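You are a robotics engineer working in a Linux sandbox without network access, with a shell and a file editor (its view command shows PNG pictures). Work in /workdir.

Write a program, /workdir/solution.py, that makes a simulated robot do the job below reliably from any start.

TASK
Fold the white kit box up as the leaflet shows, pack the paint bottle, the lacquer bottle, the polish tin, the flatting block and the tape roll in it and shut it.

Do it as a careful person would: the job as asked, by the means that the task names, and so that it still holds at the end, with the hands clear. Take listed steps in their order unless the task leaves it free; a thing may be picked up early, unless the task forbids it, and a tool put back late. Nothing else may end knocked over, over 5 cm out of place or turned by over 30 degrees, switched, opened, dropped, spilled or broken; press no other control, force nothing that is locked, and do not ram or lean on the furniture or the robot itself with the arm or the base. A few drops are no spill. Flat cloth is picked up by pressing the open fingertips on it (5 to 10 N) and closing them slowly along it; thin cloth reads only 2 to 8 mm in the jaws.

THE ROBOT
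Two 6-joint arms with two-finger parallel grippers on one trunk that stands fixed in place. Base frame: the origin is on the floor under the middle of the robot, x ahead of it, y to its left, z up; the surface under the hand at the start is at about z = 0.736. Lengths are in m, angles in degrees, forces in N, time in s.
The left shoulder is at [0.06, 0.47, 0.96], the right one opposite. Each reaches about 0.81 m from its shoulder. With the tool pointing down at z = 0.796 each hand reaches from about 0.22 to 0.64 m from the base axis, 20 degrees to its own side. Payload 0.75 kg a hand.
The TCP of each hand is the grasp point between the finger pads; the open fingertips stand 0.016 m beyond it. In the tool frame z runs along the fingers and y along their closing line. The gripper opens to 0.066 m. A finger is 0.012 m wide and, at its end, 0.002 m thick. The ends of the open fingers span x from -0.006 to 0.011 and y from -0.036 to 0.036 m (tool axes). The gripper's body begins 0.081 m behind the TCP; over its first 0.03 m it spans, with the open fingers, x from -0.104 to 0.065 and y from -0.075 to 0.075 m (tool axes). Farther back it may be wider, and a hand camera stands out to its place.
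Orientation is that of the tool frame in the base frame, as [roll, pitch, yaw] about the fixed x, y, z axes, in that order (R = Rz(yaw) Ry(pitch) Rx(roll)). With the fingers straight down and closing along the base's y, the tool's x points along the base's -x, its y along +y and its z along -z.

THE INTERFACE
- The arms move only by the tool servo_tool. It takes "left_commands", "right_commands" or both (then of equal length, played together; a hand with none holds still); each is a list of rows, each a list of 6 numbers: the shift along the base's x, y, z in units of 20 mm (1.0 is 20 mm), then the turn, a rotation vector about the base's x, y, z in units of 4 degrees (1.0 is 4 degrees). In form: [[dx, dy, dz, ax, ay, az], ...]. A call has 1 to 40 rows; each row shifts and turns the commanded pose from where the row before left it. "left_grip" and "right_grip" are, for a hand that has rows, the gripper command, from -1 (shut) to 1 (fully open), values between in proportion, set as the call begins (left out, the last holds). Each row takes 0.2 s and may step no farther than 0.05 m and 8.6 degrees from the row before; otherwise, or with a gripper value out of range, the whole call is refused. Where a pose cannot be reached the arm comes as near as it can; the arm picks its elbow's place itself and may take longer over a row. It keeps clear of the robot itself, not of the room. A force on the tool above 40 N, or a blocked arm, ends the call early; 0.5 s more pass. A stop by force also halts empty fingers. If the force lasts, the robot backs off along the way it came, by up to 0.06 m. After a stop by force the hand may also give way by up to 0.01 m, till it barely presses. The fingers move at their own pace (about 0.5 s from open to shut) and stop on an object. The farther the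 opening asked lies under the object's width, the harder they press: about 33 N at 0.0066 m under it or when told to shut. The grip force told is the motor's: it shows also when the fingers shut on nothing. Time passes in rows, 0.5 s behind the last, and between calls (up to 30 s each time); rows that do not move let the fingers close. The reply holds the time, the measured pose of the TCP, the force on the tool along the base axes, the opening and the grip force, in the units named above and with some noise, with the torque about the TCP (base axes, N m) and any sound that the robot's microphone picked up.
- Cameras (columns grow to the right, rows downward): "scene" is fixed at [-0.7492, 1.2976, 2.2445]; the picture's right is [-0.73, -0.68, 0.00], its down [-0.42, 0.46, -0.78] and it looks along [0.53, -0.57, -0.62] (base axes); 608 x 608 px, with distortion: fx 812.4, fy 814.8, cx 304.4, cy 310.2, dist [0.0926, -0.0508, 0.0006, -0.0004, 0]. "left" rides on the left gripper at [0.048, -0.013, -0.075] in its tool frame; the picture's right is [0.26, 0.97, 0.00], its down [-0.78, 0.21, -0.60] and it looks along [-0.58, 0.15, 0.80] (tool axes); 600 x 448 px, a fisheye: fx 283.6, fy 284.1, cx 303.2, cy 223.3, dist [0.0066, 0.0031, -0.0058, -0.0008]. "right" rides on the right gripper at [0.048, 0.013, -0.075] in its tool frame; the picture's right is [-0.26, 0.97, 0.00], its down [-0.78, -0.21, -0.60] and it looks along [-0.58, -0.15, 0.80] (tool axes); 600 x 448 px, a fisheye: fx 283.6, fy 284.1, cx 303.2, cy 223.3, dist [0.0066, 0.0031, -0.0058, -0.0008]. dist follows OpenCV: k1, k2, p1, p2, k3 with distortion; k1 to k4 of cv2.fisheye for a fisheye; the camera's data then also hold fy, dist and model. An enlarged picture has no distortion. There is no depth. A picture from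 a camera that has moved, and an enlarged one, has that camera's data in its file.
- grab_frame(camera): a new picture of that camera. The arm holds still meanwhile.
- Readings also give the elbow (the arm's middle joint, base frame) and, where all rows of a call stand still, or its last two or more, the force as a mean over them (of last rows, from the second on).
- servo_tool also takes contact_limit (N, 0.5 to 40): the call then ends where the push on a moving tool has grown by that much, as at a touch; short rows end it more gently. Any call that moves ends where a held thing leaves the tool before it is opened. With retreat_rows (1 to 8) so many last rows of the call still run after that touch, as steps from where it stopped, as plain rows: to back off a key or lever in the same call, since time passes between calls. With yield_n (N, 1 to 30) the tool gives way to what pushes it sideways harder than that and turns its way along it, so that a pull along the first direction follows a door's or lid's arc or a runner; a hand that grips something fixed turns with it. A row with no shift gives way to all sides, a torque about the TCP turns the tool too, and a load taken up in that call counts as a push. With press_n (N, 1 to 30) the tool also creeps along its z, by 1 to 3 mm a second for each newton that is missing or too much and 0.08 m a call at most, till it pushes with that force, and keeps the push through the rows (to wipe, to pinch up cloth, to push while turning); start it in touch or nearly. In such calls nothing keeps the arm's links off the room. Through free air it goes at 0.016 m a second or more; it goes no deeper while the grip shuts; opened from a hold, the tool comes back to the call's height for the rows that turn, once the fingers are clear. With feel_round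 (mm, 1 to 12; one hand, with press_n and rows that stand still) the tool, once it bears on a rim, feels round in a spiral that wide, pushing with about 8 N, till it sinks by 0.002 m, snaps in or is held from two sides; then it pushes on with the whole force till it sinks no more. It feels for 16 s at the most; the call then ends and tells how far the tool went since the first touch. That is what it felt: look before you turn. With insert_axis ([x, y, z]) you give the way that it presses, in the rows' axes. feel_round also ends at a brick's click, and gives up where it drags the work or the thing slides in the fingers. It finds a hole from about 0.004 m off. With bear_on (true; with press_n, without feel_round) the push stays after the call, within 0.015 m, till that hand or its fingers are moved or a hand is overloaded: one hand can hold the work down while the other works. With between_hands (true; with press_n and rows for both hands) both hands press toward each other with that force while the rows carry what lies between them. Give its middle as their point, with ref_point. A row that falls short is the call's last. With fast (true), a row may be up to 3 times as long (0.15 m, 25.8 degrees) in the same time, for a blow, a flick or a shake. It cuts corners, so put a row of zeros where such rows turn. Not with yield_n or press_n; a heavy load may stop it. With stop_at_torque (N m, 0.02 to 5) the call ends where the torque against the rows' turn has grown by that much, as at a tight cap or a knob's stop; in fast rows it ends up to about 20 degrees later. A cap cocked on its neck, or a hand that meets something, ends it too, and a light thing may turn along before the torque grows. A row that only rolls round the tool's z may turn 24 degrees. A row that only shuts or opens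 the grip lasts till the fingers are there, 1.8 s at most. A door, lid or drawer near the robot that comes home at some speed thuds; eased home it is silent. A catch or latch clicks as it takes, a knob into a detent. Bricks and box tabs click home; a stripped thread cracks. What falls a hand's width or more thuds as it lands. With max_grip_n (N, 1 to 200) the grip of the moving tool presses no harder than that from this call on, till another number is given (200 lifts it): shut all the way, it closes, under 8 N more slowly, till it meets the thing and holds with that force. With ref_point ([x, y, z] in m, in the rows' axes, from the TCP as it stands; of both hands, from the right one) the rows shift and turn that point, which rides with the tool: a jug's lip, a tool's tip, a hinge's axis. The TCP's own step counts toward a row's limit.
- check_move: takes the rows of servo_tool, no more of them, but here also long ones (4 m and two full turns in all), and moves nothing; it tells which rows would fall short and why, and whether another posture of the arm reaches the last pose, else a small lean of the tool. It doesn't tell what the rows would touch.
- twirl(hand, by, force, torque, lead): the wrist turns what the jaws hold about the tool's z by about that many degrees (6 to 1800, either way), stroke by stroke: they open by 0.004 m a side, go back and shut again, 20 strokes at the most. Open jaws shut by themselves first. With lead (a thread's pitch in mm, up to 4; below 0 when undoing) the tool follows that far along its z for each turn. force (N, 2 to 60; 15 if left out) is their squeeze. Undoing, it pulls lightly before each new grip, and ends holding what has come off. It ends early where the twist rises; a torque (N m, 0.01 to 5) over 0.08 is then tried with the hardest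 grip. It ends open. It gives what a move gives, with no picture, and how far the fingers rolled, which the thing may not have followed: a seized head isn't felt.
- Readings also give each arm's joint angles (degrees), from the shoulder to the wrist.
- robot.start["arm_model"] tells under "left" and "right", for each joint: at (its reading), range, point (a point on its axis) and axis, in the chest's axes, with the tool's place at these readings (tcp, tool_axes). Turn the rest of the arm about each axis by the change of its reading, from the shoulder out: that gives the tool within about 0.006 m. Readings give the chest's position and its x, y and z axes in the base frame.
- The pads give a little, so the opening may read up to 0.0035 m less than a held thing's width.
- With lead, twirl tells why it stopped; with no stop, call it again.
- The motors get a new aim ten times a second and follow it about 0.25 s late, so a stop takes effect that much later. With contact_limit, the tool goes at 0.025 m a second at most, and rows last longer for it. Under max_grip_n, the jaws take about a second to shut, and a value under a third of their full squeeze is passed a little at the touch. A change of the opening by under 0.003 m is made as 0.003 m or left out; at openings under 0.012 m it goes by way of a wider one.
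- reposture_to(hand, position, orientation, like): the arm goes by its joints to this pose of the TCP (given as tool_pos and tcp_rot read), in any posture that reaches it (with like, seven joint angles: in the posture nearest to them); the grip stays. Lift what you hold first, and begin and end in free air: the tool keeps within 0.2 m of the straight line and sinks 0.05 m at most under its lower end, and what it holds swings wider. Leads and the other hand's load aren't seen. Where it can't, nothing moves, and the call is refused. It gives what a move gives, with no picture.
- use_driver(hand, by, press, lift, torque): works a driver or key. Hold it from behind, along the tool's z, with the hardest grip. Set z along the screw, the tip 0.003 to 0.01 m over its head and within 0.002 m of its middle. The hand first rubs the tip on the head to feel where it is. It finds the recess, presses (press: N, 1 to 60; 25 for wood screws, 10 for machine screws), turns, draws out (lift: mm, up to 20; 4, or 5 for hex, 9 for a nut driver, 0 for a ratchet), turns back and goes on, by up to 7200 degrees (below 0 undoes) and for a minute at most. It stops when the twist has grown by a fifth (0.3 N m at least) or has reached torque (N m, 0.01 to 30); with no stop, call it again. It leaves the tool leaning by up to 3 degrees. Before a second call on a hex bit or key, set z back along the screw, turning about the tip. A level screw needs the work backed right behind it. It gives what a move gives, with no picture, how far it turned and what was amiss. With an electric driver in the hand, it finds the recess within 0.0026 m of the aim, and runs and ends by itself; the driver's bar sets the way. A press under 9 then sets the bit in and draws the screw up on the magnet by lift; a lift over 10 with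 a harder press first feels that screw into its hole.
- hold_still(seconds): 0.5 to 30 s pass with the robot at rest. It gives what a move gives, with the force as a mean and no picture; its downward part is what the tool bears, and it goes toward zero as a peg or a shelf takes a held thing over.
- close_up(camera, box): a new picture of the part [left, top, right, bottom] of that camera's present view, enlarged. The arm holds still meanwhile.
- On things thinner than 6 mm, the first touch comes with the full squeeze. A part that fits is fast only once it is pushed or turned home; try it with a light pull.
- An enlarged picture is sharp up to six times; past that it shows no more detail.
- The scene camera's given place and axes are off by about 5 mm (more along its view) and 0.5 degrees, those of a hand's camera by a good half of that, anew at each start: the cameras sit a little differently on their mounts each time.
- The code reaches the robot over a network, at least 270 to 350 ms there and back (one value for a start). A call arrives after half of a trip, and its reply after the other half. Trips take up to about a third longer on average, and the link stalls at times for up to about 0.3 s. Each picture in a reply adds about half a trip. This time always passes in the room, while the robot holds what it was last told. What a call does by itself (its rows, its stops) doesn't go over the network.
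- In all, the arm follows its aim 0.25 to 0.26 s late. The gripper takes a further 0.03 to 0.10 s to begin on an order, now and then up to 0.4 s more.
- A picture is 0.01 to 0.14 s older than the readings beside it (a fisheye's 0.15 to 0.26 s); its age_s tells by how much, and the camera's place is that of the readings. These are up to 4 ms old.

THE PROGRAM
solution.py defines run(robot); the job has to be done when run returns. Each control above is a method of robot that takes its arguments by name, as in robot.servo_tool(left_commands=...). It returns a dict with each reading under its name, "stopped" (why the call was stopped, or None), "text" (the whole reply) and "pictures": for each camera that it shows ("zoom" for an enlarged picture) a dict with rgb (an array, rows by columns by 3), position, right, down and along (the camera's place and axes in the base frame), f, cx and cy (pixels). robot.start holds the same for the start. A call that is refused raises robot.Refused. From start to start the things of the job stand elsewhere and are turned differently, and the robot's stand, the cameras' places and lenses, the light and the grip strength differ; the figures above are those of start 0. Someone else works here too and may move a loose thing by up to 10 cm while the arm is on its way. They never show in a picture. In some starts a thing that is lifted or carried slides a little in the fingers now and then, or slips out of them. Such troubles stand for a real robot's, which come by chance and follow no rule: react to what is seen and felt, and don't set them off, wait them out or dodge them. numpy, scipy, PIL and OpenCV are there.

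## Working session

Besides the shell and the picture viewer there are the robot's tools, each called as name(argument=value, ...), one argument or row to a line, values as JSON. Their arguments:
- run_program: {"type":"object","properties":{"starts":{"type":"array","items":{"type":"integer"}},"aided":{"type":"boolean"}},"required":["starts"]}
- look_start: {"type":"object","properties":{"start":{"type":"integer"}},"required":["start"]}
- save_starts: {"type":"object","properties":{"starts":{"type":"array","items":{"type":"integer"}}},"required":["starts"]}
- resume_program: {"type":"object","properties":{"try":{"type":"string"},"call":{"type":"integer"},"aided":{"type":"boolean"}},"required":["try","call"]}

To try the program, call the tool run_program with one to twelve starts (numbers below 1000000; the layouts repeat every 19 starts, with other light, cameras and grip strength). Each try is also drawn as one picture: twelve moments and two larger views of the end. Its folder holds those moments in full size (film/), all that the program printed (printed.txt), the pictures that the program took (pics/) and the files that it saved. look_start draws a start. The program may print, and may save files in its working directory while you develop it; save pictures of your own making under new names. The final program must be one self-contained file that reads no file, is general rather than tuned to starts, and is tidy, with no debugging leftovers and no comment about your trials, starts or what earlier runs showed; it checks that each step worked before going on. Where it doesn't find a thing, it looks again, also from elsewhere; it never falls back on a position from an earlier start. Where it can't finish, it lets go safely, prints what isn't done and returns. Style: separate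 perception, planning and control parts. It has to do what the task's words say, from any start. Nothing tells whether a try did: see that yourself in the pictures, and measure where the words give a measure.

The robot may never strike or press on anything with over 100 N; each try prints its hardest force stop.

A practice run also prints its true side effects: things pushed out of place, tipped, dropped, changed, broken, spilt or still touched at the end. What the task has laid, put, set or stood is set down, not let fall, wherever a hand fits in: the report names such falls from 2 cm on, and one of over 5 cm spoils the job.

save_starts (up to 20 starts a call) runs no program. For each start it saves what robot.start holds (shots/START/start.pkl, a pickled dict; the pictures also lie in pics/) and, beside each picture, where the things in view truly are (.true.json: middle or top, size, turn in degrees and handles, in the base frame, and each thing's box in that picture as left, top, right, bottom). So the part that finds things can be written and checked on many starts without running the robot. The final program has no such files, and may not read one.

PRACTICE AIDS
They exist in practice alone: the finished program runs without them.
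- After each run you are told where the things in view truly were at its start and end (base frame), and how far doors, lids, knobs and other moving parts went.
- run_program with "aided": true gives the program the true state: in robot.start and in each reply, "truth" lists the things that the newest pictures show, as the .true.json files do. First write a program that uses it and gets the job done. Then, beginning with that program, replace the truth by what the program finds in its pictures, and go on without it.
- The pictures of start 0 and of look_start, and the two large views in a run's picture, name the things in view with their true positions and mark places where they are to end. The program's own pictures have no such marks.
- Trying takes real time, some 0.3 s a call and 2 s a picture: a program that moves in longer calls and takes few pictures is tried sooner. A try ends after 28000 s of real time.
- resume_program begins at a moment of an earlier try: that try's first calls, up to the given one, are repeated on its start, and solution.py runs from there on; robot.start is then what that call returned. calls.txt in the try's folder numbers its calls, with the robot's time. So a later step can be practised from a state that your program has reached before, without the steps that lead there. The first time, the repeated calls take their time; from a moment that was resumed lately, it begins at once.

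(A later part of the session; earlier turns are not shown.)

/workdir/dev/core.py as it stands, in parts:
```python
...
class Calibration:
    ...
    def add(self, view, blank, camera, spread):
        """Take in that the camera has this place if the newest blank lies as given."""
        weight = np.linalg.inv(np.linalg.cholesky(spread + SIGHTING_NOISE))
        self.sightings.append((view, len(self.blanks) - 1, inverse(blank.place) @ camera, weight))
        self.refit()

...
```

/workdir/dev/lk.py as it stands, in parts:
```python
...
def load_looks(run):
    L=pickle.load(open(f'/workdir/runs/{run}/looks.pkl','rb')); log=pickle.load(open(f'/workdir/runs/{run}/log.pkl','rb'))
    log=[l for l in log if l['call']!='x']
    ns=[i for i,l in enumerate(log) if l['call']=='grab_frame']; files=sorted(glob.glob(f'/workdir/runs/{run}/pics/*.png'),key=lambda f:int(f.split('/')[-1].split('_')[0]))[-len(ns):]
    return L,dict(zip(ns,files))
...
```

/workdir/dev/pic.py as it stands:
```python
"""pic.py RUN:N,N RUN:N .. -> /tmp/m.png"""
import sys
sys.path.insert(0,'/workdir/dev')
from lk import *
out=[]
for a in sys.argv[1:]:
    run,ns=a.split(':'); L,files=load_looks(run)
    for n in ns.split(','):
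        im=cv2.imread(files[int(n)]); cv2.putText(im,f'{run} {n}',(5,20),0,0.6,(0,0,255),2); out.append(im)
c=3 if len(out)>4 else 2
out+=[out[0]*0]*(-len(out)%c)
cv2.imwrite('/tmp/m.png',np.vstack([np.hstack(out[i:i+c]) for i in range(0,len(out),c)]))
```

```bash
cd /workdir && cat src/e_job.py
```

```text
# ============================================================== the job

class Worker:
    """Moves and looks in the box's frame."""

    def __init__(self, robot):
        self.scene = Scene()
        self.mover = Mover(robot, self.scene.calibration)
        self.pinned = None  # the hold that is being kept

    @property
    def box(self):
        return self.scene.box

    @property
    def folds(self):
        return self.scene.box.folds

    def hand(self, role):
        return hand_for(role, self.box)

    def where(self, role, across=0.0):
        """Where the tip is, or a point this far from it along the closing line."""
        return apply(inverse(self.box.place) @ self.mover.arms[self.hand(role)].tip, Y * across * self.box.side)

    def expect(self, folds=None, by=(0, 0, 0)):
        self.scene.box = self.box.changed(by, folds)

    def go(self, role, stops, width=None, **options):
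        hand = self.hand(role)
        self.mover.move({hand: [stop.placed(self.box.place) for stop in stops]},
                        None if width is None else {hand: width}, **options)

    def travel(self, stops, width=None):
        """Lead the hands of these roles to their stops, over all that lies on the table."""
        if self.pinned and self.pinned.role in stops:
            self.pinned = None
        self.mover.travel({self.hand(role): stop.placed(self.box.place) for role, stop in stops.items()},
                          clear_height(self.box), width)

    def look(self, roles, *searches):
        """Follow the box with these hands' cameras, from higher up as well if need be."""
        hands, views = [self.hand(role) for role in roles], []
        for shift in (None, pose((25, 0, 35))):
            if shift is not None:
                self.mover.move({hand: [Stop(shift @ self.mover.arms[hand].goal.tip)] for hand in hands}, free=True)
            views += [self.mover.view(hand) for hand in hands]
            if self.scene.see_box(views, searches):
                return
        raise Trouble("the box isn't seen as expected")

    def inspect(self, stops, *searches):
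        self.travel(stops, FULL_OPEN)
        self.look(stops, *searches)

    def pin(self, hold, force=20.0):
        if self.pinned != hold:
            self.travel({hold.role: hold.stop(8)}, 0)
            self.go(hold.role, [hold.stop(3), hold.stop(3, force)], speed=40)
            self.pinned = hold

    def rest(self, hands):
        away = [hand for hand in hands if not is_near(self.mover.arms[hand].goal.tip, rest_stop(hand).tip)]
        if away:
            self.mover.travel({hand: rest_stop(hand) for hand in away}, clear_height(self.box))

    def withdraw(self):
        """Let go of the card, and lead both hands back along their fingers and up."""
        hands, hold, self.pinned = HANDS, self.pinned, None
        if hold:
            hands = self.hand(1 - hold.role), self.hand(hold.role)
            self.go(hold.role, [hold.stop(3, 15)], speed=40)
        for hand in hands:
            arm = self.mover.arms[hand]
            if self.box and arm.tip[2, 3] < clear_height(self.box):
                if arm.pinching:
                    self.mover.grip(hand, max(arm.width + 8, 40))
                self.mover.move({hand: [Stop(arm.tip), Stop(pose(Z * 10) @ arm.tip @ pose(-Z * 50))]}, speed=60, free=True)
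        if self.box:
            self.rest(HANDS)


class Packer(Worker):
    """Finds the blank and the things, and moves the things."""

    def survey(self, hands, shift=0):
        views = []
        for stops in zip(*(survey_stops(hand, shift) for hand in hands)):
            self.mover.travel(dict(zip(hands, stops)), ROUGH_TABLE_HEIGHT + 200)
            views += [self.mover.view(hand) for hand in hands]
        return views

    def find_all(self):
        scene = self.scene
        views = [self.mover.view(hand) for hand in HANDS] + self.survey(HANDS)
        for view in views:
            scene.see_blank(view)
        check(self.box, "the blank isn't found")
        for hand in HANDS:
            for stop in calibration_stops(hand, self.box):
                self.mover.travel({hand: stop}, self.box.height + 60)
                scene.see_blank(self.mover.view(hand))
            self.mover.travel({hand: rest_stop(hand)}, self.box.height + 60)
            check(scene.calibration.count(hand) > 6, "too few pictures show the blank")
        for view in views:
            view.place = scene.calibration.camera(view)
        for name in KINDS:
            if not scene.see_item(name, views):
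                self.search(name)
        scene.table = Table(views, scene.calibration.blanks[0], scene.items.values())

    def search(self, name):
        check(any(self.scene.see_item(name, self.survey(HANDS, shift)) for shift in (0, 190, -120)), f"the {name} isn't found")

    def hover_over(self, name, places):
        """Plan for a thing as it was last seen, and lead the hand over it; None if it is out of reach there."""
        plan = Handling(name, self.scene).plan(places())
        if plan.cost > HOPELESS:
            return None
        self.rest(set(HANDS) - {plan.hand})
        if not is_near(self.mover.arms[plan.hand].goal.tip, plan.way[0] @ HOVER):
            self.mover.travel({plan.hand: Stop(plan.way[0] @ HOVER)}, clear_height(self.box), FULL_OPEN)
        return plan

    def approach(self, name, places):
        """Come down over a thing until it is seen to stay put; returns the plan for it."""
        for _ in range(5):
            plan = self.hover_over(name, places)
            if not (plan and self.scene.see_item(name, [self.mover.view(plan.hand)], 130)):
                self.search(name)
                continue
            plan = self.hover_over(name, places)
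            if plan and (plan.dragged or self.stays_put(name, plan)):
                return plan
        raise Trouble(f"the {name} isn't found within reach")

    def stays_put(self, name, plan):
        before = self.scene.items[name].point
        self.mover.travel({plan.hand: Stop(plan.way[0] @ CLOSE)}, self.box.height, plan.width)
        seen = self.scene.see_item(name, [self.mover.view(plan.hand)], 20)
        return seen and np.linalg.norm(self.scene.items[name].point - before) < 4

    def transfer(self, name, places):
        """Pick a thing up and set it down at one of the places that this function gives."""
        for _ in range(3):
            plan = self.approach(name, places)
            self.mover.settle(plan.hand)
            (self.drag if plan.dragged else self.carry)(name, plan.hand, [Stop(tip) for tip in plan.way])
            self.mover.move({plan.hand: [Stop(plan.way[-1] @ HOVER)]}, speed=70, free=True)
            self.scene.items[name] = plan.place
            self.mover.grip(plan.hand, FULL_OPEN)
            if not plan.dragged:
                seen = self.scene.see_item(name, [self.mover.view(plan.hand)], 60)
                return check(seen, f"the {name} isn't seen where it was set down")
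        raise Trouble(f"the {name} doesn't slide")

    def drag(self, name, hand, way):
        self.mover.grip(hand, 0)
        self.mover.move({hand: [stop._replace(push=-Z * 5) for stop in way[:1] + way]}, speed=40)

    def carry(self, name, hand, way):
        """Carry a thing along its way; if that is barred, set it down where it came from."""
        mover, arm = self.mover, self.mover.arms[hand]
        mover.move({hand: way[:1]}, speed=50)
        held = mover.grip(hand, 0, rest=7, force=ITEM_GRIP)
        check(abs(held - KINDS[name].width) < 7, f"the {name} isn't in the fingers")
        try:
            mover.move({hand: way[1:-1]}, speed=100)
        except Trouble as trouble:
            if not isinstance(trouble, Slip):
                mover.move({hand: arm.rest_of(way[::-1])}, speed=60)
            raise
        mover.move({hand: way[-1:]}, speed=50)
        check(arm.width > held - 5, f"the {name} has slipped out of the fingers")
        mover.grip(hand, held + 9)

    def clear_ground(self):
        needed = swept_ground(self.box, work_spot(self.scene.table, self.box, *BLANK_SPOT))
        for name in KINDS:
            if needed.query(outline(name, self.scene.items[name])[:, :2])[0].min() < 12:
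                self.transfer(name, lambda: spare_places(name, self.scene, needed))

    def look_into_tray(self):
        self.rest([self.hand(BACK)])
        self.inspect({FRONT: TRAY_LOOKOUT})

    def pack(self, name):
        self.look_into_tray()
        self.transfer(name, lambda: berth(name, self.box))
        check(is_packed(name, self.scene.items[name], self.box), f"the {name} lies askew")

    def check_packing(self):
        """Look at all things in the tray once more, and pack again what is out of place."""
        self.look_into_tray()
        views = [self.mover.view(self.hand(FRONT))]
        self.travel({FRONT: STEEP_LOOKOUT})
        views.append(self.mover.view(self.hand(FRONT)))
        for name in BERTHS:
            if not (self.scene.see_item(name, views, 60) and is_packed(name, self.scene.items[name], self.box)):
                self.pack(name)


class Job(Packer):
    """Folds the box and shuts it."""

    def slide(self, roles, spot):
        """Slide the box to a spot with the hands that have hold of it."""
        start, by = self.box, spot - self.box.spot
        moves = [start.changed(by * share).place @ inverse(start.place) for share in (0.25, 0.5, 0.75, 1)]
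        arms = [self.mover.arms[self.hand(role)] for role in roles]
        ends = [moves[-1] @ arm.tip for arm in arms]
        self.mover.move({arm.name: [arm.goal.placed(move) for move in moves] for arm in arms}, speed=40)
        lags = [(end - arm.tip)[:3, 3] * (X + Y) for arm, end in zip(arms, ends)]
        self.mover.move({arm.name: [arm.goal.placed(pose(lag))] for arm, lag in zip(arms, lags)}, speed=40)
        self.expect(by=by)

    def spot(self):
        """Where both hands reach what is to be folded next."""
        return work_spot(self.scene.table, self.box, *(LID_SPOT if self.folds["front"] > 80 else BLANK_SPOT))

    def is_in_place(self, slack):
        return (np.abs(self.spot() - self.box.spot) < SPOT_SLACK * slack).all()

    def lay_out(self):
        """Slide the blank to its spot under two fingertips."""
        for slack in (1, 1, 1, 1.5, 2):
            holds = [drag_hold(role, self.box, self.spot()) for role in (FRONT, BACK)]
            self.inspect({hold.role: hold.stop(90) for hold in holds})
            if self.is_in_place(slack):
                return
            self.travel({hold.role: hold.stop(8) for hold in holds}, 0)
            for hold in holds:
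                self.go(hold.role, [hold.stop(3), hold.stop(3, 13)], speed=40)
            self.slide((FRONT, BACK), self.spot())
        raise Trouble("the blank doesn't slide")

    def shift_tray(self):
        """Slide the tray to its spot by its front wall."""
        for slack in (1, 1, 1.5, 2):
            self.inspect({FRONT: lookout(FRONT)})
            if self.is_in_place(slack):
                return
            self.travel({FRONT: wall_grip()}, 40)
            check(self.mover.grip(self.hand(FRONT), 0) > 4, "the front wall isn't in the fingers")
            self.slide([FRONT], self.spot())
            self.mover.grip(self.hand(FRONT), 40)
        raise Trouble("the tray doesn't slide")

    def keep_in_place(self):
        if not self.is_in_place(2.5):
            self.withdraw()
            (self.shift_tray if self.folds["front"] > 80 else self.lay_out)()

    def pry(self, name, crease):
        """Pin the card, and pry a panel off the table far enough for a finger to get under it."""
        leaf = LEAVES[name]
        role, search = 1 - leaf.hold.role, angles(crease, 0, leaf.wanted[1] + 30)
        self.inspect({role: leaf.lookout}, search)
        self.pin(leaf.hold)
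        self.look([role], search)
        for force, drop in ((7, 6.5), (9, 6.5), (11, 2.5)):  # at last, the inner finger rides on the card
            if self.folds[crease] > PRIED:
                return
            way = self.reachable(role, partial(leaf.pry, force, drop))
            self.travel({role: way[0]}, leaf.width)
            for stop in way[1:]:  # in one sweep, the finger would lose its bite
                self.go(role, [stop], speed=30)
            self.inspect({role: leaf.lookout}, search)
        check(self.folds[crease] > PRIED, "the finger slips off the edge")

    def reachable(self, role, way_for, lean_factors=(1, 1.5, 2, 2.5, 3)):
        """The way with the first of these leans of the fingers that the arm reaches."""
        ways = map(way_for, lean_factors)
        return min(ways, key=lambda way: way_strain(self.hand(role), [stop.placed(self.box.place).tip for stop in way]))

    def fold_leaf(self, name):
        """Raise a panel, and hold it bent over so that its crease sets."""
        self.keep_in_place()
        self.pry(name, name)
        leaf = LEAVES[name]
        role, (least, best), (angle, most) = 1 - leaf.hold.role, leaf.wanted, leaf.bends
        for _ in range(3):
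            if self.folds[name] > least:
                return
            way = self.reachable(role, partial(leaf.bend, self.folds[name], angle))
            self.travel({role: way[0]}, leaf.width)
            self.go(role, way[1:-4], speed=60)
            self.mover.wait(leaf.seconds)
            self.go(role, way[-4:], speed=60)
            self.expect({name: best})
            self.inspect({role: leaf.lookout}, angles(name, 0, best + 30))
            angle = min(angle + (best - self.folds[name]) * 1.3, most)
        check(self.folds[name] > least, "it springs back too far")

    def fold_ear(self, name):
        self.keep_in_place()
        hold = EAR_HOLDS[name.split()[0]]
        role, search = 1 - hold.role, angles(name, -12.5, 110)
        watch = {role: lookout(role, -40 if name.endswith("-") else 0)}
        self.inspect(watch, search)
        if self.pinned != hold:
            self.pin(hold)
            self.look([role], search)
        for _ in range(2):
            way = self.reachable(role, partial(ear_way, name), (1, 0.8, 0.6, 0.4))
            self.travel({role: way[0]}, EAR_WIDTH)
            self.go(role, way[1:-5], speed=60)
            self.mover.wait(12)
            self.go(role, way[-5:])
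            self.expect({name: 88})
            self.inspect(watch, search)
            if self.folds[name] > 72:
                return
        raise Trouble("it springs back too far")

    def roll_front_wall(self):
        """Stand the front wall up, roll the inner wall over the ears and press its tabs home."""
        if self.folds["front"] > 10:
            self.inspect({FRONT: lookout(FRONT), BACK: lookout(BACK)}, FRONT_WALL_SHAPES)
            self.pin(LEAVES["inner"].hold)
            self.look([FRONT])
        else:
            self.pry("inner", "rim")
        half_folded = self.folds["front"] > 35
        stages = roll_over_stages(half_folded)
        if half_folded:
            self.travel({FRONT: leading_tip(-165, 72, FULL_OPEN)}, FULL_OPEN)
        else:
            way = front_wall_way()
            self.travel({FRONT: way[0]}, 0)
            self.go(FRONT, way[1:], speed=60)
        self.expect(LOCKED)
        self.mover.clicks = 0
        for stop, width in stages:
            self.bear_down(stop, width)
        clicked = False
        for _ in range(3):
            with suppress(Overload):
                self.pinch_front_wall(stages[-1][0])
                clicked = self.press_tabs_home()
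            if clicked:
                break
        self.travel({BACK: lookout(BACK)})
        self.mover.grip(self.hand(FRONT), FULL_OPEN)
        self.inspect({FRONT: lookout(FRONT), BACK: lookout(BACK)}, FRONT_WALL_SHAPES)
        check(self.folds["front"] > 80 and (clicked or self.folds["rim"] + self.folds["inner"] > 165), "the tabs aren't home")
        self.expect(LOCKED)

    def bear_down(self, stop, width=None):
        """Lead the front hand down toward a stop, pressing only moderately on what bars its way."""
        short = max(self.where(FRONT)[2] - 15 - stop.tip[2, 3], 0)
        self.go(FRONT, [stop.placed(pose(Z * short))], width, speed=50)

    def pinch_front_wall(self, stop):
        """Pinch the double wall flat; each time the fingers ease, they slide farther down it."""
        hand = self.hand(FRONT)
        arm = self.mover.arms[hand]
        for width in (26, 26, 29, 29, 32, 32, 35):
            check(self.mover.grip(hand, 0) > 5, "the inner wall isn't in the fingers")
            if arm.width < 10 and self.where(FRONT)[2] < 28:
                return
            self.mover.grip(hand, width, rest=2)
            if self.where(FRONT)[2] > 26:
                if arm.force[2] < 6:  # on letting go, the robot has eased its arm
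                    arm.restart()
                self.bear_down(stop)
        raise Trouble("the inner wall doesn't fold down")

    def press_tabs_home(self):
        """Bear on the rim and work the pinch; True once both tabs have clicked."""
        hand = self.hand(FRONT)
        for shift in (-0.5, -2.5, 1.5, -0.5):
            y = self.where(FRONT)[1] + shift
            self.travel({BACK: on_rim(y, 10)})
            self.mover.settle(self.hand(BACK))
            self.go(BACK, [on_rim(y, 0), on_rim(y, 0, 20)], speed=30)
            for width in (13, 13, 18, 18):
                self.mover.grip(hand, width)
                self.mover.grip(hand, 0)
                if self.mover.clicks >= 2:
                    return True
                if self.where(BACK)[2] < WALL_HEIGHT - 7:
                    break
        return False

    def raise_back_wall(self):
        """Draw the tray back by its flap, then pull the lid up, taut, so that the back wall's crease gives."""
        search = angles("back", 0, 60)
        self.inspect({BACK: LEAVES["flap"].lookout, FRONT: lookout(FRONT)}, search)
        if self.folds["back"] > RAISED:
            return
        hand, flap = self.hand(BACK), self.folds["flap"]
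        grip = flap_grip(self.folds["back"], 0, flap)
        self.travel({BACK: Stop(grip.tip @ pose(-Z * 35))}, 24)
        self.go(BACK, [grip], speed=50)
        check(self.mover.grip(hand, 0) > 1, "the flap isn't in the fingers")
        self.slide([BACK], np.array([self.spot()[0], TRAY_Y * self.box.side, 0]))
        self.inspect({FRONT: lookout(FRONT)})
        self.pin(FLOOR_HOLD, 16)
        up, down = pull_up_ways(flap)
        self.expect({"back": 60})
        self.go(BACK, up, speed=80)
        self.mover.wait(8)
        self.go(BACK, down, speed=80)
        self.mover.grip(hand, 24)
        self.go(BACK, [Stop(down[-1].tip @ pose(-Z * 45))], free=True)
        self.expect({"back": 18})
        self.inspect({FRONT: TRAY_LOOKOUT}, search)
        check(self.folds["back"] > RAISED, "the back wall lies flat again")

    def fold_lid_over(self):
        """With the tray backed by one hand, stand the back wall up and fold the lid most of the way over."""
        self.travel({FRONT: tray_stop(-125, 50)}, 60)
        self.go(FRONT, [tray_stop(-100, 38), tray_stop(-89, 38)], speed=50)
        way, straddle = lid_ways(self.folds["back"], self.folds["lid"])
        self.travel({BACK: way[0]}, PUSH_WIDTH)
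        self.expect({"back": 90, "lid": 0})
        self.go(BACK, way[1:], speed=60)
        self.go(BACK, straddle[:1], STRADDLE_WIDTH, speed=60)
        self.go(BACK, straddle[1:], speed=40)
        self.go(FRONT, [tray_stop(-135, 40), tray_stop(-145, 150)], free=True)

    def tuck_flap_in(self):
        """Push the flap in and lead the lid down; the tray ends against the finger behind its back wall."""
        self.expect({"back": 90, "lid": 47})
        self.travel({FRONT: LANDING_WAY[0]}, TUCK_WIDTH)
        for stops in (LANDING_WAY[1:], TUCKING_WAY):
            self.expect(by=np.r_[self.box.place[:2, 1] * (self.where(BACK, STRADDLE_WIDTH / 2)[1] - 88), 0])
            self.go(FRONT, stops, speed=50)
        self.expect(SHUT)

    def lid_angle(self, lookouts):
        self.inspect(lookouts, LID_SHAPES if self.folds["back"] > 45 else angles("back", 0, 45))
        return self.folds["back"] + self.folds["lid"]

    def shut(self):
        front, both = {FRONT: lookout(FRONT)}, {role: lookout(role) for role in (FRONT, BACK)}
        if self.lid_angle(front | {BACK: HIGH_LOOKOUT}) < 168:
            self.fold_lid_over()
            for _ in range(3):
                self.tuck_flap_in()
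                if self.lid_angle(front) > 168:
                    break
            check(self.lid_angle(both) > 168, "the flap isn't in")
        self.travel({FRONT: on_top(75)}, 0)
        self.go(FRONT, [on_top(WALL_HEIGHT + 1)], speed=30, rest=3)
        check(self.lid_angle(both) > 175, "the lid doesn't stay down")

    def steps(self):
        ears = [f"{end} ear{sign}" for end in ("front", "back") for sign in "-+"]
        return [("find the blank and the things", self.find_all), ("make room", self.clear_ground),
                ("lay the blank out", self.lay_out),
                *((f"fold {name}", partial(self.fold_leaf, name)) for name in ("side+", "side-")),
                *((f"fold {name}", partial(self.fold_ear, name)) for name in ears),
                ("lock the front wall", self.roll_front_wall), ("shift the tray", self.shift_tray),
                *((f"fold {name}", partial(self.fold_leaf, name)) for name in ("wing+", "wing-", "flap")),
                ("raise the back wall", self.raise_back_wall),
                *((f"pack the {name}", partial(self.pack, name)) for name in BERTHS),
                ("check the packing", self.check_packing), ("shut the lid", self.shut)]

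    def attempt(self, title, step):
        for _ in range(4):
            try:
                step()
                return True
            except Trouble as trouble:
                print(f"{title}: {trouble}")
                with suppress(Trouble):
                    self.withdraw()
        return False


def run(robot):
    job = Job(robot)
    steps = job.steps()
    while steps and job.attempt(*steps[0]):
        steps.pop(0)
    with suppress(Trouble):
        job.withdraw()
    print("Not done: " + ", ".join(title for title, _ in steps) if steps else "The box is folded, packed and shut.")
```

```bash
cd /workdir && cat src/b3_items.py src/b4_scene.py
```

```text
# ============================================================== perception: the things to pack and the table

def colour_maps(view):
    """For each colour that matters, which pixels have it."""
    hue, saturation, value = cv2.split(cv2.cvtColor(view.light, cv2.COLOR_RGB2HSV))

    def tinted(first, last, least_saturation, least_value):
        return ((hue - first) % 360 < last - first) & (saturation > least_saturation) & (value > least_value)

    maps = {"red": tinted(-28, 26, 0.5, 0.42), "orange": tinted(0, 85, 0.12, 0.42), "yellow": tinted(34, 78, 0.42, 0.5),
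            "blue": tinted(165, 245, 0.15, 0.3), "table": tinted(165, 245, 0.22, 0.22),
            "purple": tinted(249, 320, 0.28, 0.38), "dark": value < 0.33, "black": value < 0.22}
    white = (saturation < 0.25) & (value > 0.45)
    green = view.light[..., 1]
    sky = maps["blue"] & (green > 1.25 * np.median(np.r_[green[maps["table"]], 0.5]))
    maps |= {"paint": white | sky, "lacquer": white | maps["orange"], "ground": white & ~maps["orange"] | maps["table"]}
    return {name: np.float32(mask) for name, mask in maps.items()}


def strip(x0, x1, y0, y1):
    return lambda x, y: np.minimum(np.minimum(x - x0, x1 - x), np.minimum(y - y0, y1 - y))


def ring(inner, outer):
    return lambda x, y: np.minimum(np.hypot(x, y) - inner, outer - np.hypot(x, y))


def fringe(shape, near, far):
    return lambda x, y: np.minimum(-shape(x, y) - near, far + shape(x, y))


def bottle_zones(body, border):
    """Zones of a top view: (colour, weight, height, shape); a weight below 0 means that the colour is absent."""
    cap, label = strip(15, 36, -5.5, 5.5), strip(-34.5, 9, -9, 9)
    return [(body, 1, 22, label), (border, 0.4, 22, strip(-37, 11, 9, 12)),
            (border, 0.4, 22, strip(-37, 11, -12, -9)), (border, 1, 22, fringe(label, 0, 3)),
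            ("dark", 1, 13, cap), ("black", -2, 13, fringe(cap, 6, 10)),
            ("ground", 1.5, 22, fringe(strip(-38, 38, -12, 12), 8, 18))]


def plain_zones(colour, height, shape, outline):
    return [(colour, 1, height, shape), (colour, -1.5, height, fringe(shape, 0, 6)),
            ("ground", 1.5, height, fringe(outline, 8, 18))]


class Kind(NamedTuple):
    """A thing to pack; its own x runs along its length."""
    length: float
    width: float
    height: float
    period: float  # the turn after which it looks the same; 0 if it is round
    hold: float  # where along its length it is gripped
    zones: list


KINDS = {
    "paint bottle": Kind(76, 24, 22, 360, -10, bottle_zones("paint", "blue")),
    "lacquer bottle": Kind(76, 24, 22, 360, -10, bottle_zones("lacquer", "orange")),
    "polish tin": Kind(51, 51, 20, 0, 0, plain_zones("red", 20, *[ring(-9, 25.5)] * 2)),
    "flatting block": Kind(64, 32, 20, 180, 0, plain_zones("yellow", 20, *[strip(-32, 32, -16, 16)] * 2)),
    "tape roll": Kind(54, 54, 18, 0, 0, plain_zones("purple", 18, ring(20.5, 27), ring(-9, 27))),
}


class Item(NamedTuple):
    point: np.ndarray  # the middle of its underside
    yaw: float
    score: float


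def top_view(view, image, cells, height):
    return sample(image, view.project(np.dstack([cells, np.full(cells.shape[:2], height)])))


def cell_grid(middle, reach, cell):
    offsets = around(reach, cell)
    return (grid(offsets, offsets) + middle[:2]).reshape(len(offsets), -1, 2)


def match_item(view, maps, kind, middle, reach, cell, yaws):
    cells, kernel = cell_grid(middle, reach, cell), cell_grid(np.zeros(2), 56, cell)
    tops = {zone: top_view(view, maps[zone[0]], cells, middle[2] + zone[1]) for zone in {z[::2] for z in kind.zones}}
    best = Item(middle, 0.0, 0.0)
    for yaw in yaws:
        score = 1.0
        for colour, weight, height, shape in kind.zones:
            mask = np.clip(shape(kernel @ (cos(yaw), sin(yaw)), kernel @ (-sin(yaw), cos(yaw))) / cell + 0.5, 0, 1)
            share = cv2.filter2D(tops[colour, height], -1, np.float32(mask / mask.sum()), borderType=cv2.BORDER_CONSTANT)
            score = score * np.clip(share if weight > 0 else 1 - share, 0, 1) ** abs(weight)
        if score.max() > best.score:
            best = Item(np.r_[cells.reshape(-1, 2)[score.argmax()], middle[2]], yaw, score.max())
    return best


def find_item(view, kind, middle, reach, box):
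    """The best match of a thing that lies at the height of this point, within reach of it."""
    maps = colour_maps(view)
    tray = view.project(apply(box.place, grid(around(96, 24), around(84, 21), [0, 50])))
    cv2.fillConvexPoly(maps["ground"], cv2.convexHull(np.int32(tray)), 1)  # there, things lie close and in shade
    if view.eye[2] - middle[2] < 150:  # the fingers hide the ground beside it
        maps["ground"] = np.maximum(maps["ground"], 1 - view.clear)
    rough = match_item(view, maps, kind, middle, reach + 56, 3, np.arange(0, kind.period or 1, 12))
    return match_item(view, maps, kind, rough.point, 62, 1, rough.yaw + around(9 if kind.period else 0, 1.5))


class Table:
    """Where the pictures show bare table top, with the blank and the things to pack taken as absent."""

    CELL = 5.0

    def __init__(self, views, blank, items):
        self.cells = cell_grid(np.array([450.0, 0.0]), 850, self.CELL)
        bare = np.zeros(self.cells.shape[:2], bool)
        for view in views:
            near = np.linalg.norm(self.cells - view.eye[:2], axis=-1) < 2.2 * (view.eye[2] - blank.height)
            bare |= near & (top_view(view, colour_maps(view)["table"] * view.clear, self.cells, blank.height) > 0.9)
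        x, y = self.cells[bare.argmax(axis=0), np.arange(len(bare))].T
        lines = grid(np.arange(100, 500), around(0.3, 0.01))
        self.near_edge = lines[np.minimum(np.abs(x - lines[:, :1] - lines[:, 1:] * y), 6).sum(axis=1).argmin()]
        loose = panel_at((self.cells - blank.spot[:2]) @ blank.place[:2, :2]) >= 0
        for item in items:
            loose |= np.linalg.norm(self.cells - item.point[:2], axis=-1) < 42
        bare = cv2.morphologyEx(np.uint8(bare) | cv2.dilate(np.uint8(loose), disc(1)), cv2.MORPH_CLOSE, disc(4))
        self.room = cv2.distanceTransform(bare, cv2.DIST_L2, 5) * self.CELL

    def beyond_edge(self, point):
        """How far a point lies beyond the table's edge on the robot's side."""
        return point[0] - self.near_edge @ (1, point[1]) + self.CELL / 2

    def room_at(self, points):
        """The distance from these points to the table's edge or to anything else on it."""
        index = np.clip((points[..., :2] - self.cells[0, 0]) / self.CELL + 0.5, 0, len(self.cells) - 1).astype(int)
        return self.room[index[..., 0], index[..., 1]]


# ============================================================== perception: what is known so far

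class Scene:
    """The arms' errors, the box, the things to pack and the table, as last seen."""

    def __init__(self):
        self.calibration = Calibration()
        self.box = None
        self.items = {}
        self.table = None

    def see_blank(self, view):
        """Find the flat blank in this picture and refine the calibration by it."""
        calibration = self.calibration
        view.place = calibration.camera(view)
        for blank in self.blank_guesses(view):
            camera, spread, fit = fit_camera(view, blank)
            if fit > 0.7:
                moved = calibration.count(view.hand) > 3 and np.linalg.norm((blank.spot - self.box.spot)[:2]) > 20
                if self.box is None or moved:
                    calibration.blanks.append(blank)
                calibration.add(view, blank, camera, spread)
                self.box = calibration.blanks[-1]
                return

    def blank_guesses(self, view):
        if self.box is not None:
            yield search_spot([view], self.box, 50, 8, 7)
        for blank in [self.box] if self.box else [Box((440, 0, 0), ROUGH_TABLE_HEIGHT, side) for side in (1, -1)]:
            yield search_spot([view], search_spot([view], blank, 260, 64, 16), 20, 6, 6)

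    def see_box(self, views, searches):
        """Follow the box, trying each list of folds in turn. False if the pictures don't bear the result out."""
        loose = sorted({name for choices in searches for name in choices[0]}
                       | {name for name in ("side+", "side-") if self.box.folds[name] > 45})
        best, best_fit = None, 0.0
        for reach, swing, band in ((10, 3, 2.5), (40, 10, 6), (130, 30, 10)):
            box = search_spot(views, self.box, reach, swing, band)
            box = fit_box(views, search_spot(views, box, band, band / 2, 2), loose)[0]
            for choices in searches:
                box = search_folds(views, box, choices)
            box, fit = fit_box(views, box, loose)
            if fit > best_fit:
                best, best_fit = box, fit
            if fit > 0.7:
                break
        if best_fit > 0.55:
            self.box = best
        return best_fit > 0.55

    def see_item(self, name, views, reach=None):
        """Find a thing within reach of where it was, or anywhere in the pictures."""
        found = []
        for view in views:
            middle = view.eye if reach is None else self.items[name].point
            found.append(find_item(view, KINDS[name], self.ground_under(middle), reach or 400, self.box))
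        item = max(found, key=lambda i: i.score)
        if item.score < (0.5 if reach is None else 0.33):
            return False
        self.items[name] = item._replace(point=self.ground_under(item.point))
        return True

    def ground_under(self, point):
        """The point of the table, or of card that lies on it, under this one."""
        low = np.r_[point[:2], self.box.height + 4]
        return low - Z * (4 - CARD / 2 if self.box.depth(low, low[None] - Z)[0] < 6 else 4 + CARD / 2)
```

```bash
cd /workdir && ls runs/092_start59 && tail -30 runs/092_start59/log.txt | cut -c1-200 && python3 dev/pic.py 092_start59:420,422 && cat dev/zs.py
```

```text
calls.txt
film
film.png
log.pkl
log.txt
looks.pkl
pics
printed.txt
solution.py
states.pkl
506 hover_over/travel r[-149 -320 79] e[-3 -1 0] F[0 1 7] w66 |
ITEM lacquer bottle 507 ok [259.6 -350.6 740.3] 75 0.74 d [4.6 2.4] 2
508 stays_put/travel r[-148 -321 35] e[-2 -2 -2] F[1 2 6] w48 |
ITEM lacquer bottle 509 BAD
510 hover_over/travel r[-143 -321 137] e[4 0 3] F[0 1 -9] w48 |
511 hover_over/travel r[-147 -321 76] e[-1 -2 -4] F[1 0 6] w66 |
ITEM lacquer bottle 512 ok [260.6 -349.6 740.3] 74 0.72 d [5.6 3.4] 0
513 stays_put/travel r[-148 -319 34] e[-3 -1 -2] F[2 0 5] w48 |
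ITEM lacquer bottle 514 BAD
515 hover_over/travel r[-146 -317 136] e[1 2 2] F[1 1 -9] w48 |
516 hover_over/travel r[-148 -319 75] e[-3 -2 -5] F[1 1 6] w66 |
ITEM lacquer bottle 517 ok [260.6 -349.6 740.3] 74 0.66 d [5.6 3.4] 0
518 stays_put/travel r[-147 -319 33] e[-2 -1 -3] F[1 2 6] w48 |
ITEM lacquer bottle 519 BAD
520 hover_over/travel r[-145 -317 139] e[2 2 5] F[1 2 -8] w48 |
521 hover_over/travel r[-145 -318 78] e[0 -1 -1] F[1 1 6] w66 |
ITEM lacquer bottle 522 ok [260.6 -349.6 740.3] 74 0.74 d [5.6 3.4] 0
523 stays_put/travel r[-147 -319 36] e[-2 -1 0] F[1 2 5] w48 |
ITEM lacquer bottle 524 BAD
525 hover_over/travel r[-148 -318 136] e[0 1 2] F[1 2 -9] w48 |
526 hover_over/travel r[-146 -318 76] e[-1 0 -3] F[1 0 6] w66 |
ITEM lacquer bottle 527 ok [260.6 -349.6 740.3] 74 0.68 d [5.6 3.4] 0
528 stays_put/travel r[-147 -318 36] e[-2 -1 -1] F[2 0 6] w48 |
ITEM lacquer bottle 529 BAD
PRINT pack the lacquer bottle: the lacquer bottle isn't found within reach
530 withdraw r[-145 -317 100] e[1 1 4] F[2 -1 -9] w48 |
531 rest/travel r[-142 -317 137] e[3 0 3] F[1 3 -8] w48 |
532 rest/travel r[-52 -286 166] e[1 2 0] F[-9 -2 -1] w48 |
PRINT FAILED 16 pack the lacquer bottle
== END t=1120
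"""zs.py RUN NAME N.. : share of each zone at the best match"""
import sys
sys.path.insert(0,'/workdir/dev')
from lk import *
def shares(view,kind,item):
    maps=colour_maps(view); out=[]
    if view.eye[2]-item.point[2]<150: maps['ground']=np.maximum(maps['ground'],1-view.clear)
    cells=cell_grid(item.point,56,1); k=cell_grid(np.zeros(2),56,1); yaw=item.yaw
    for colour,weight,height,shape in kind.zones:
        top=top_view(view,maps[colour],cells,item.point[2]+height)
        mask=np.clip(shape(k@(cos(yaw),sin(yaw)),k@(-sin(yaw),cos(yaw)))+.5,0,1)
        out.append('%s%s %.2f'%('-'*(weight<0),colour,(top*mask).sum()/mask.sum()))
    return ', '.join(out)
if __name__=='__main__':
  for a in sys.argv[1:]:
    run,ns=a.split(':'); L,files=load_looks(run)
    for l in L:
        for d in l['views']:
            if l['kind']!='box' and d['n'] in map(int,ns.split(',')):
                v=mkview(d,files); it=find_item(v,KINDS[l['kind']],l['before'][0],30,Box(*l['box']))
                print(run,d['n'],l['kind'],'%.2f'%it.score,shares(v,KINDS[l['kind']],it))
```

View /tmp/m.png

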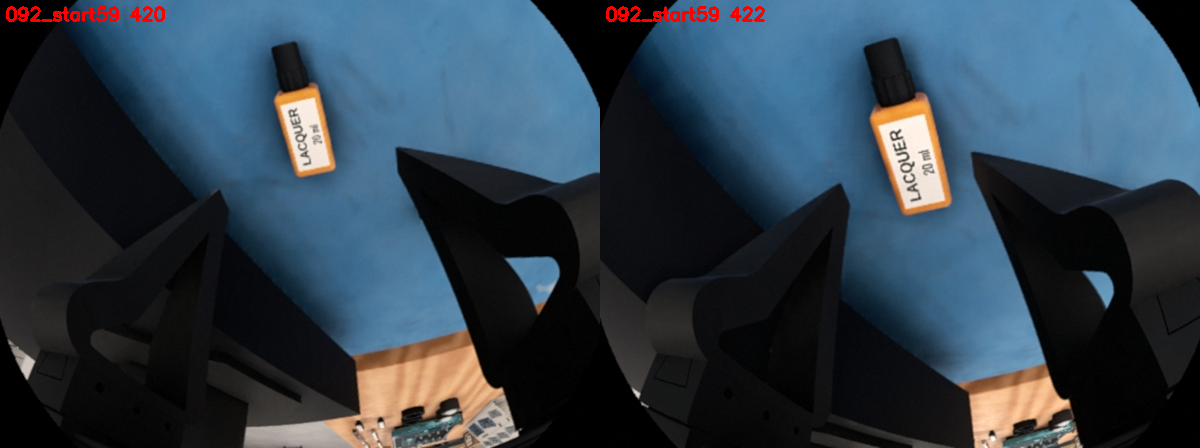

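```bash
cd /workdir && python3 dev/zs.py 092_start59:420,422,427,509,529; grep -n "ITEM lacquer" runs/092_start59/log.txt | head -8
```

```text
092_start59 420 lacquer bottle 0.75 lacquer 1.00, orange 0.82, orange 0.89, orange 0.87, dark 0.99, -black 0.00, ground 0.99
092_start59 422 lacquer bottle 0.12 lacquer 0.22, orange 0.72, orange 0.80, orange 0.79, dark 0.99, -black 0.00, ground 0.91
092_start59 427 lacquer bottle 0.11 lacquer 0.21, orange 0.69, orange 0.80, orange 0.77, dark 0.99, -black 0.00, ground 0.91
092_start59 509 lacquer bottle 0.12 lacquer 0.23, orange 0.71, orange 0.83, orange 0.79, dark 0.99, -black 0.00, ground 0.90
092_start59 529 lacquer bottle 0.11 lacquer 0.20, orange 0.69, orange 0.83, orange 0.79, dark 0.99, -black 0.00, ground 0.93
26:ITEM lacquer bottle 1 ok [259.6 -350.6 740.3] 75 0.92 d [4.6 2.4] 2
402:ITEM lacquer bottle 420 ok [260.6 -349.6 740.3] 74 0.75 d [5.6 3.4] 0
404:ITEM lacquer bottle 422 BAD
407:ITEM lacquer bottle 425 ok [260.6 -349.6 740.3] 74 0.74 d [5.6 3.4] 0
409:ITEM lacquer bottle 427 BAD
412:ITEM lacquer bottle 430 ok [259.6 -350.6 740.3] 75 0.71 d [4.6 2.4] 2
414:ITEM lacquer bottle 432 BAD
417:ITEM lacquer bottle 435 ok [260.6 -350.6 740.3] 74 0.74 d [5.6 2.4] 0
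```

```bash
cd /workdir && cat src/b2_see.py && sed -n 1,60p dev/lk.py
```

```text
# ============================================================== perception: pictures

def disc(radius):
    return cv2.getStructuringElement(cv2.MORPH_ELLIPSE, (2 * radius + 1,) * 2)


class View:
    """A picture of a hand's fisheye camera, with the arm's joint readings and the camera's place."""

    def __init__(self, picture, hand, q):
        self.hand, self.q = hand, q
        u, _, vt = np.linalg.svd(np.stack([picture[k] for k in ("right", "down", "along")], axis=1))
        self.place = pose(np.array(picture["position"]) * 1000, u @ vt)
        self.mount = inverse(forward(hand, q)) @ self.place
        self.focal = np.array([picture["f"], picture["fy"]])
        self.middle = np.array([picture["cx"], picture["cy"]])
        self.dist = picture["dist"]
        rgb = cv2.GaussianBlur(np.asarray(picture["rgb"], np.float32), (0, 0), 0.6)
        least = rgb.min(axis=2)
        self.light = rgb / np.median(rgb[least >= np.percentile(least, 97)], axis=0)  # 1 where it is white
        self.shade = self.light.min(axis=2) - 0.4 * np.ptp(self.light, axis=2)  # low where dark or coloured
        robot = cv2.morphologyEx(np.uint8(self.light.max(axis=2) < 0.3), cv2.MORPH_OPEN, disc(3))
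        robot[[0, -1]], robot[:, [0, -1]] = 1, 1
        self.clear = np.float32(1 - cv2.dilate(robot, disc(6)))

    @property
    def eye(self):
        return self.place[:3, 3]

    def project(self, points, place=None):
        p = apply(inverse(self.place if place is None else place), points)
        r = np.hypot(p[..., 0], p[..., 1]) + 1e-9
        angle, k = np.arctan2(r, p[..., 2]), self.dist
        a2 = np.minimum(angle * angle, 1.7)
        scale = angle / r * (1 + a2 * (k[0] + a2 * (k[1] + a2 * (k[2] + a2 * k[3]))))
        return p[..., :2] * scale[..., None] * self.focal + self.middle


def sample(image, pixels):
    return cv2.remap(image, np.asarray(pixels, np.float32), None, cv2.INTER_LINEAR)


# ============================================================== perception: the box

DIMMEST_CARD = 0.28


def edge_evidence(view, bright, dark):
    """For each row of point pairs, how strongly the picture shows steps from white to dark between them."""
    bright, dark = view.project(bright), view.project(dark)
    white = sample(view.shade, bright)
    step = np.clip((white - sample(view.shade, dark)) / (0.1 + 0.3 * white), 0, 1) * (white > DIMMEST_CARD)
    return ((step - 0.3) * sample(view.clear, bright) * sample(view.clear, dark)).sum(axis=1)


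def search_spot(views, box, reach, swing, band):
    """The box, moved by up to reach and turned by up to swing, where its outline fits the pictures best."""
    shifts, yaws = grid(around(reach, band), around(reach, band), [0]), around(swing, band / 3)
    scores = np.zeros((len(yaws), len(shifts)))
    for view in views:
        _, points, darkward = box.edges(view.eye, band)
        every = len(points) // 100 + 1
        for k, yaw in enumerate(yaws if len(points) else []):
            turned = about(box.place[:3, 3], Z, yaw)
            scores[k] += every * edge_evidence(view, *(apply(turned, (points + darkward * d)[::every]) + shifts[:, None]
                                                       for d in (-band, band)))
    k, i = np.unravel_index(scores.argmax(), scores.shape)
    return box.changed((*shifts[i, :2], yaws[k]))


def stain(view, box):
    """The share of the lid, beyond its printed band, where the picture shows colour instead of card."""
    points = apply(box.poses[list(PANELS).index("lid")], grid(around(80, 10), range(205, 295, 8), [0]))
    pixels = view.project(points[None])
    light = sample(view.light, pixels)
    return (sample(view.clear, pixels) * (light.min(axis=2) < 0.68 * light.max(axis=2))).mean()


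def search_folds(views, box, choices):
    """The box with that choice of folds which fits the pictures best."""
    def score(view, candidate):
        _, points, darkward = candidate.edges(view.eye)
        shown = edge_evidence(view, [points - darkward * 1.5], [points + darkward * 1.5])[0] if len(points) else 0
        return shown - 300 * max(stain(view, candidate) - 0.04, 0)
    return max((box.changed(folds=folds) for folds in choices), key=lambda b: sum(score(view, b) for view in views))


class Matches:
    """The steps from white to dark that a picture shows within some pixels of the box's edges."""

    def __init__(self, view, box, reach, place):
        panels, points, darkward = box.edges(place[:3, 3], max(1.5, reach / 4))
        pixels = view.project(points, place)
        along = view.project(points + np.cross(darkward, unit(points - place[:3, 3])), place) - pixels
        normals = unit(along[:, ::-1] * (1, -1))
        normals *= np.sign(dot(normals, view.project(points + darkward, place) - pixels))[:, None]
        offsets = around(reach + 1, 0.5)
        lines = pixels[:, None] + normals[:, None] * offsets[:, None]
        shade, clear = sample(view.shade, lines), sample(view.clear, lines)[:, 2:-2] > 0.99
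        steps = (shade[:, :-4] - shade[:, 4:]) * clear * (shade[:, :-4] > DIMMEST_CARD)
        best = (steps * np.exp(-0.3 * (offsets[2:-2] / reach) ** 2))[:, 1:-1].argmax(axis=1) + 1
        before, peak, after = (steps[np.arange(len(best)), best + k] for k in (-1, 0, 1))
        offset = offsets[best + 2] + np.clip((after - before) / np.maximum(2 * peak - before - after, 1e-5), -2, 2) / 4
        found = peak > 0.1
        over_table = unit(points - place[:3, 3])[:, 2] < -0.4
        self.view, self.expected = view, (clear[:, clear.shape[1] // 2] & (over_table | found)).sum()
        self.panels, self.normals = panels[found], normals[found]
        self.pixels = (pixels + normals * offset[:, None])[found]
        poses = box.poses[self.panels]
        self.points = np.einsum("nji,nj->ni", poses[:, :3, :3], points[found] - poses[:, :3, 3])

    def misses(self, box, place=None):
        return dot(self.view.project(box.carry(self.panels, self.points), place) - self.pixels, self.normals)


def fit_camera(view, box):
    """Where the camera must be for the box to look as it does, that place's covariance, and how well it fits."""
    values = np.zeros(6)
    for reach in (24, 16, 10, 6, 4, 3):
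        matches = Matches(view, box, reach, view.place @ nudge(values))
        fit = least_squares(lambda v: np.r_[matches.misses(box, view.place @ nudge(v)), v * reach / 100], values,
                            loss="cauchy", f_scale=reach / 6, max_nfev=12)
        values = fit.x
    hits = (np.abs(fit.fun[:-6]) < 1.2).sum()
    spread = np.linalg.inv(fit.jac.T @ fit.jac + np.eye(6) * 1e-4)
    return view.place @ nudge(values), spread, hits / max(matches.expected, 80)


def fit_box(views, box, loose):
    """The box with its spot and the loose creases fitted to the pictures, and the share of its edges that fit."""
    def changed(values):
        return box.changed(values[:3], {name: box.folds[name] + v for name, v in zip(loose, values[3:])})

    def misses(values):
        candidate = changed(values)
        return np.concatenate([m.misses(candidate) for m in matches])

    values, doubt = np.zeros(3 + len(loose)), np.array([5, 5, 2] + [6] * len(loose))
    for reach in (8, 5, 3):
        matches = [Matches(view, changed(values), reach, view.place) for view in views]
        scale = reach / 3
        values = least_squares(lambda v: np.r_[np.arcsinh(misses(v) / scale), v / doubt], values, max_nfev=8).x
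    return changed(values), (np.abs(misses(values)) < 2).sum() / max(sum(m.expected for m in matches), 50)


# ============================================================== perception: the arms' errors

ARM_DOUBT = np.array([3.0] * 6 + [3, 3, 6, 0.35, 0.35, 0.35] + [3, 3, 1.5, 0.2, 0.2, 0.1])
SIGHTING_NOISE = np.diag([0.4] * 3 + [0.1] * 3) ** 2


class Calibration:
    """Each arm's joint offsets, camera mount and footing, fitted to pictures of the flat blank."""

    def __init__(self):
        self.errors = {hand: np.zeros(18) for hand in HANDS}
        self.blanks = []  # one for each spot at which the blank has lain
        self.sightings = []

    def tip(self, hand, q):
        errors = self.errors[hand]
        footing = pose(SHOULDER[hand]) @ nudge(errors[12:]) @ pose(-SHOULDER[hand])
        return footing @ forward(hand, q + np.radians(errors[:6]))

    def camera(self, view):
        return self.tip(view.hand, view.q) @ view.mount @ nudge(self.errors[view.hand][6:12])

    def count(self, hand):
        return sum(view.hand == hand for view, *_ in self.sightings)

    def add(self, view, blank, camera, spread):
        """Take in that the camera has this place if the newest blank lies as given."""
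        weight = np.linalg.inv(np.linalg.cholesky(spread + SIGHTING_NOISE))
        self.sightings.append((view, len(self.blanks) - 1, inverse(blank.place) @ camera, weight))
        self.refit()

    def unpack(self, values):
        self.errors = dict(zip(HANDS, values[:36].reshape(2, 18)))
        self.blanks = [Box(spot, values[36], self.blanks[0].side) for spot in values[37:].reshape(-1, 3)]

    def misses(self, values):
        self.unpack(values)
        parts = [self.errors[hand] / ARM_DOUBT for hand in HANDS]
        for view, number, camera, weight in self.sightings:
            shift, spin = gap(np.eye(4), inverse(self.blanks[number].place @ camera) @ self.camera(view))
            miss = weight @ np.r_[shift, np.degrees(spin)]
            parts.append(miss / (1 + miss @ miss / 36) ** 0.25)
        return np.concatenate(parts)

    def refit(self):
        values = np.concatenate([*self.errors.values(), [self.blanks[0].height], *(b.spot for b in self.blanks)])
        self.unpack(least_squares(self.misses, values, method="lm", ftol=1e-3).x)


"""lk.py RUN N[,N..] : overlay of matched (green) / missed (red) edges for the looks with these picture numbers -> /tmp/m.png"""
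import sys,glob,pickle
sys.path.insert(0,'/workdir/dev')
from core import *
def load_looks(run):
    L=pickle.load(open(f'/workdir/runs/{run}/looks.pkl','rb')); log=pickle.load(open(f'/workdir/runs/{run}/log.pkl','rb'))
    log=[l for l in log if l['call']!='x']
    ns=[i for i,l in enumerate(log) if l['call']=='grab_frame']; files=sorted(glob.glob(f'/workdir/runs/{run}/pics/*.png'),key=lambda f:int(f.split('/')[-1].split('_')[0]))[-len(ns):]
    return L,dict(zip(ns,files))
def mkview(d,files):
    rgb=cv2.imread(files[d['n']])[...,::-1]; v=View(d['picture']|{'rgb':rgb},d['hand'],d['q']); v.place=d['place']; v.rgb=rgb; v.n=d['n']; return v
def overlay(v,box,s=1.15):
    im=cv2.resize(np.ascontiguousarray(v.rgb[...,::-1]),None,fx=s,fy=s)
    _,p,_=box.edges(v.eye)
    for x in v.project(p): cv2.circle(im,tuple(int(a*s+.5*s) for a in x),1,(0,0,255),-1)
    m=Matches(v,box,3,v.place)
    for x,e in zip(v.project(box.carry(m.panels,m.points)),m.misses(box)): cv2.circle(im,tuple(int(a*s+.5*s) for a in x),1,(0,255,0) if abs(e)<2 else (0,200,255),-1)
    return im
if __name__=='__main__':
    L,files=load_looks(sys.argv[1]); out=[]
    for l in L:
        for d in l['views']:
            if d['n'] in map(int,sys.argv[2].split(',')) and l['kind']=='box': out.append(overlay(mkview(d,files),Box(*l['after'])))
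    if len(out)>1: out+=[out[0]*0]*(len(out)%2)
    cv2.imwrite('/tmp/m.png',np.vstack([np.hstack(out[i:i+2]) for i in range(0,len(out),2)]))
```

```bash
cd /workdir && cat > /tmp/wb.py <<'E'
import sys
sys.path.insert(0,'/workdir/dev')
from lk import *
for run in sys.argv[1:]:
    L,files=load_looks(run); seen=set(); rows={'left':[],'right':[]}
    for l in L:
        for d in l['views']:
            if d['n'] in seen: continue
            seen.add(d['n'])
            rgb=cv2.GaussianBlur(np.float32(cv2.imread(files[d['n']])[...,::-1]),(0,0),0.6); least=rgb.min(2)
            w=np.median(rgb[least>=np.percentile(least,97)],axis=0); w2=np.median(rgb[least>=np.percentile(least,99.5)],axis=0)
            rows[d['hand']].append((d['n'],l['kind'][:3],w,w2))
    for h in rows:
        W=np.array([r[2] for r in rows[h] if r[1]=='box']); t=W/W[:,1:2]
        print(run,h,'box: green %.0f..%.0f'%(W[:,1].min(),W[:,1].max()),'r/g %.3f..%.3f b/g %.3f..%.3f'%(t[:,0].min(),t[:,0].max(),t[:,2].min(),t[:,2].max()))
        m=np.median(t,axis=0)
        odd=[r for r in rows[h] if r[1]!='box' and np.abs(r[2]/r[2][1]-m).max()>0.05]
        print('   odd:',' '.join('%d%s(%.0f %.0f %.0f)'%(r[0],r[1],*r[2]) for r in odd[:7]))
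E
python3 /tmp/wb.py 092_start59 092_start51 092_start50 092_start52 092_start57 092_start60
```

```text
092_start59 left box: green 196..226 r/g 1.028..1.030 b/g 0.939..0.943
   odd: 
092_start59 right box: green 212..255 r/g 1.001..1.058 b/g 0.956..0.970
   odd: 405pol(197 168 141) 407pol(206 169 152) 420lac(209 181 159) 422lac(241 196 159) 425lac(225 195 172) 427lac(225 183 147) 430lac(209 177 155)
092_start51 left box: green 252..255 r/g 0.977..1.000 b/g 1.000..1.010
   odd: 
092_start51 right box: green 255..255 r/g 0.976..1.000 b/g 0.981..1.000
   odd: 
092_start50 left box: green 213..253 r/g 0.939..0.942 b/g 0.971..0.976
   odd: 
092_start50 right box: green 227..255 r/g 0.990..1.000 b/g 0.937..0.988
   odd: 
092_start52 left box: green 194..226 r/g 0.959..0.975 b/g 0.881..0.899
   odd: 
092_start52 right box: green 191..245 r/g 0.961..0.963 b/g 0.913..0.918
   odd: 76lac(175 179 152) 419pol(175 172 149) 434lac(163 165 138) 436lac(207 204 167)
092_start57 left box: green 197..254 r/g 0.880..0.885 b/g 1.005..1.092
   odd: 
092_start57 right box: green 233..255 r/g 0.993..1.000 b/g 0.919..1.000
   odd: 
092_start60 left box: green 224..255 r/g 0.988..1.000 b/g 0.971..1.000
   odd: 
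092_start60 right box: green 238..255 r/g 0.993..1.000 b/g 1.000..1.004
   odd: 432pol(175 186 186) 449lac(191 197 186) 451lac(240 227 212)
```

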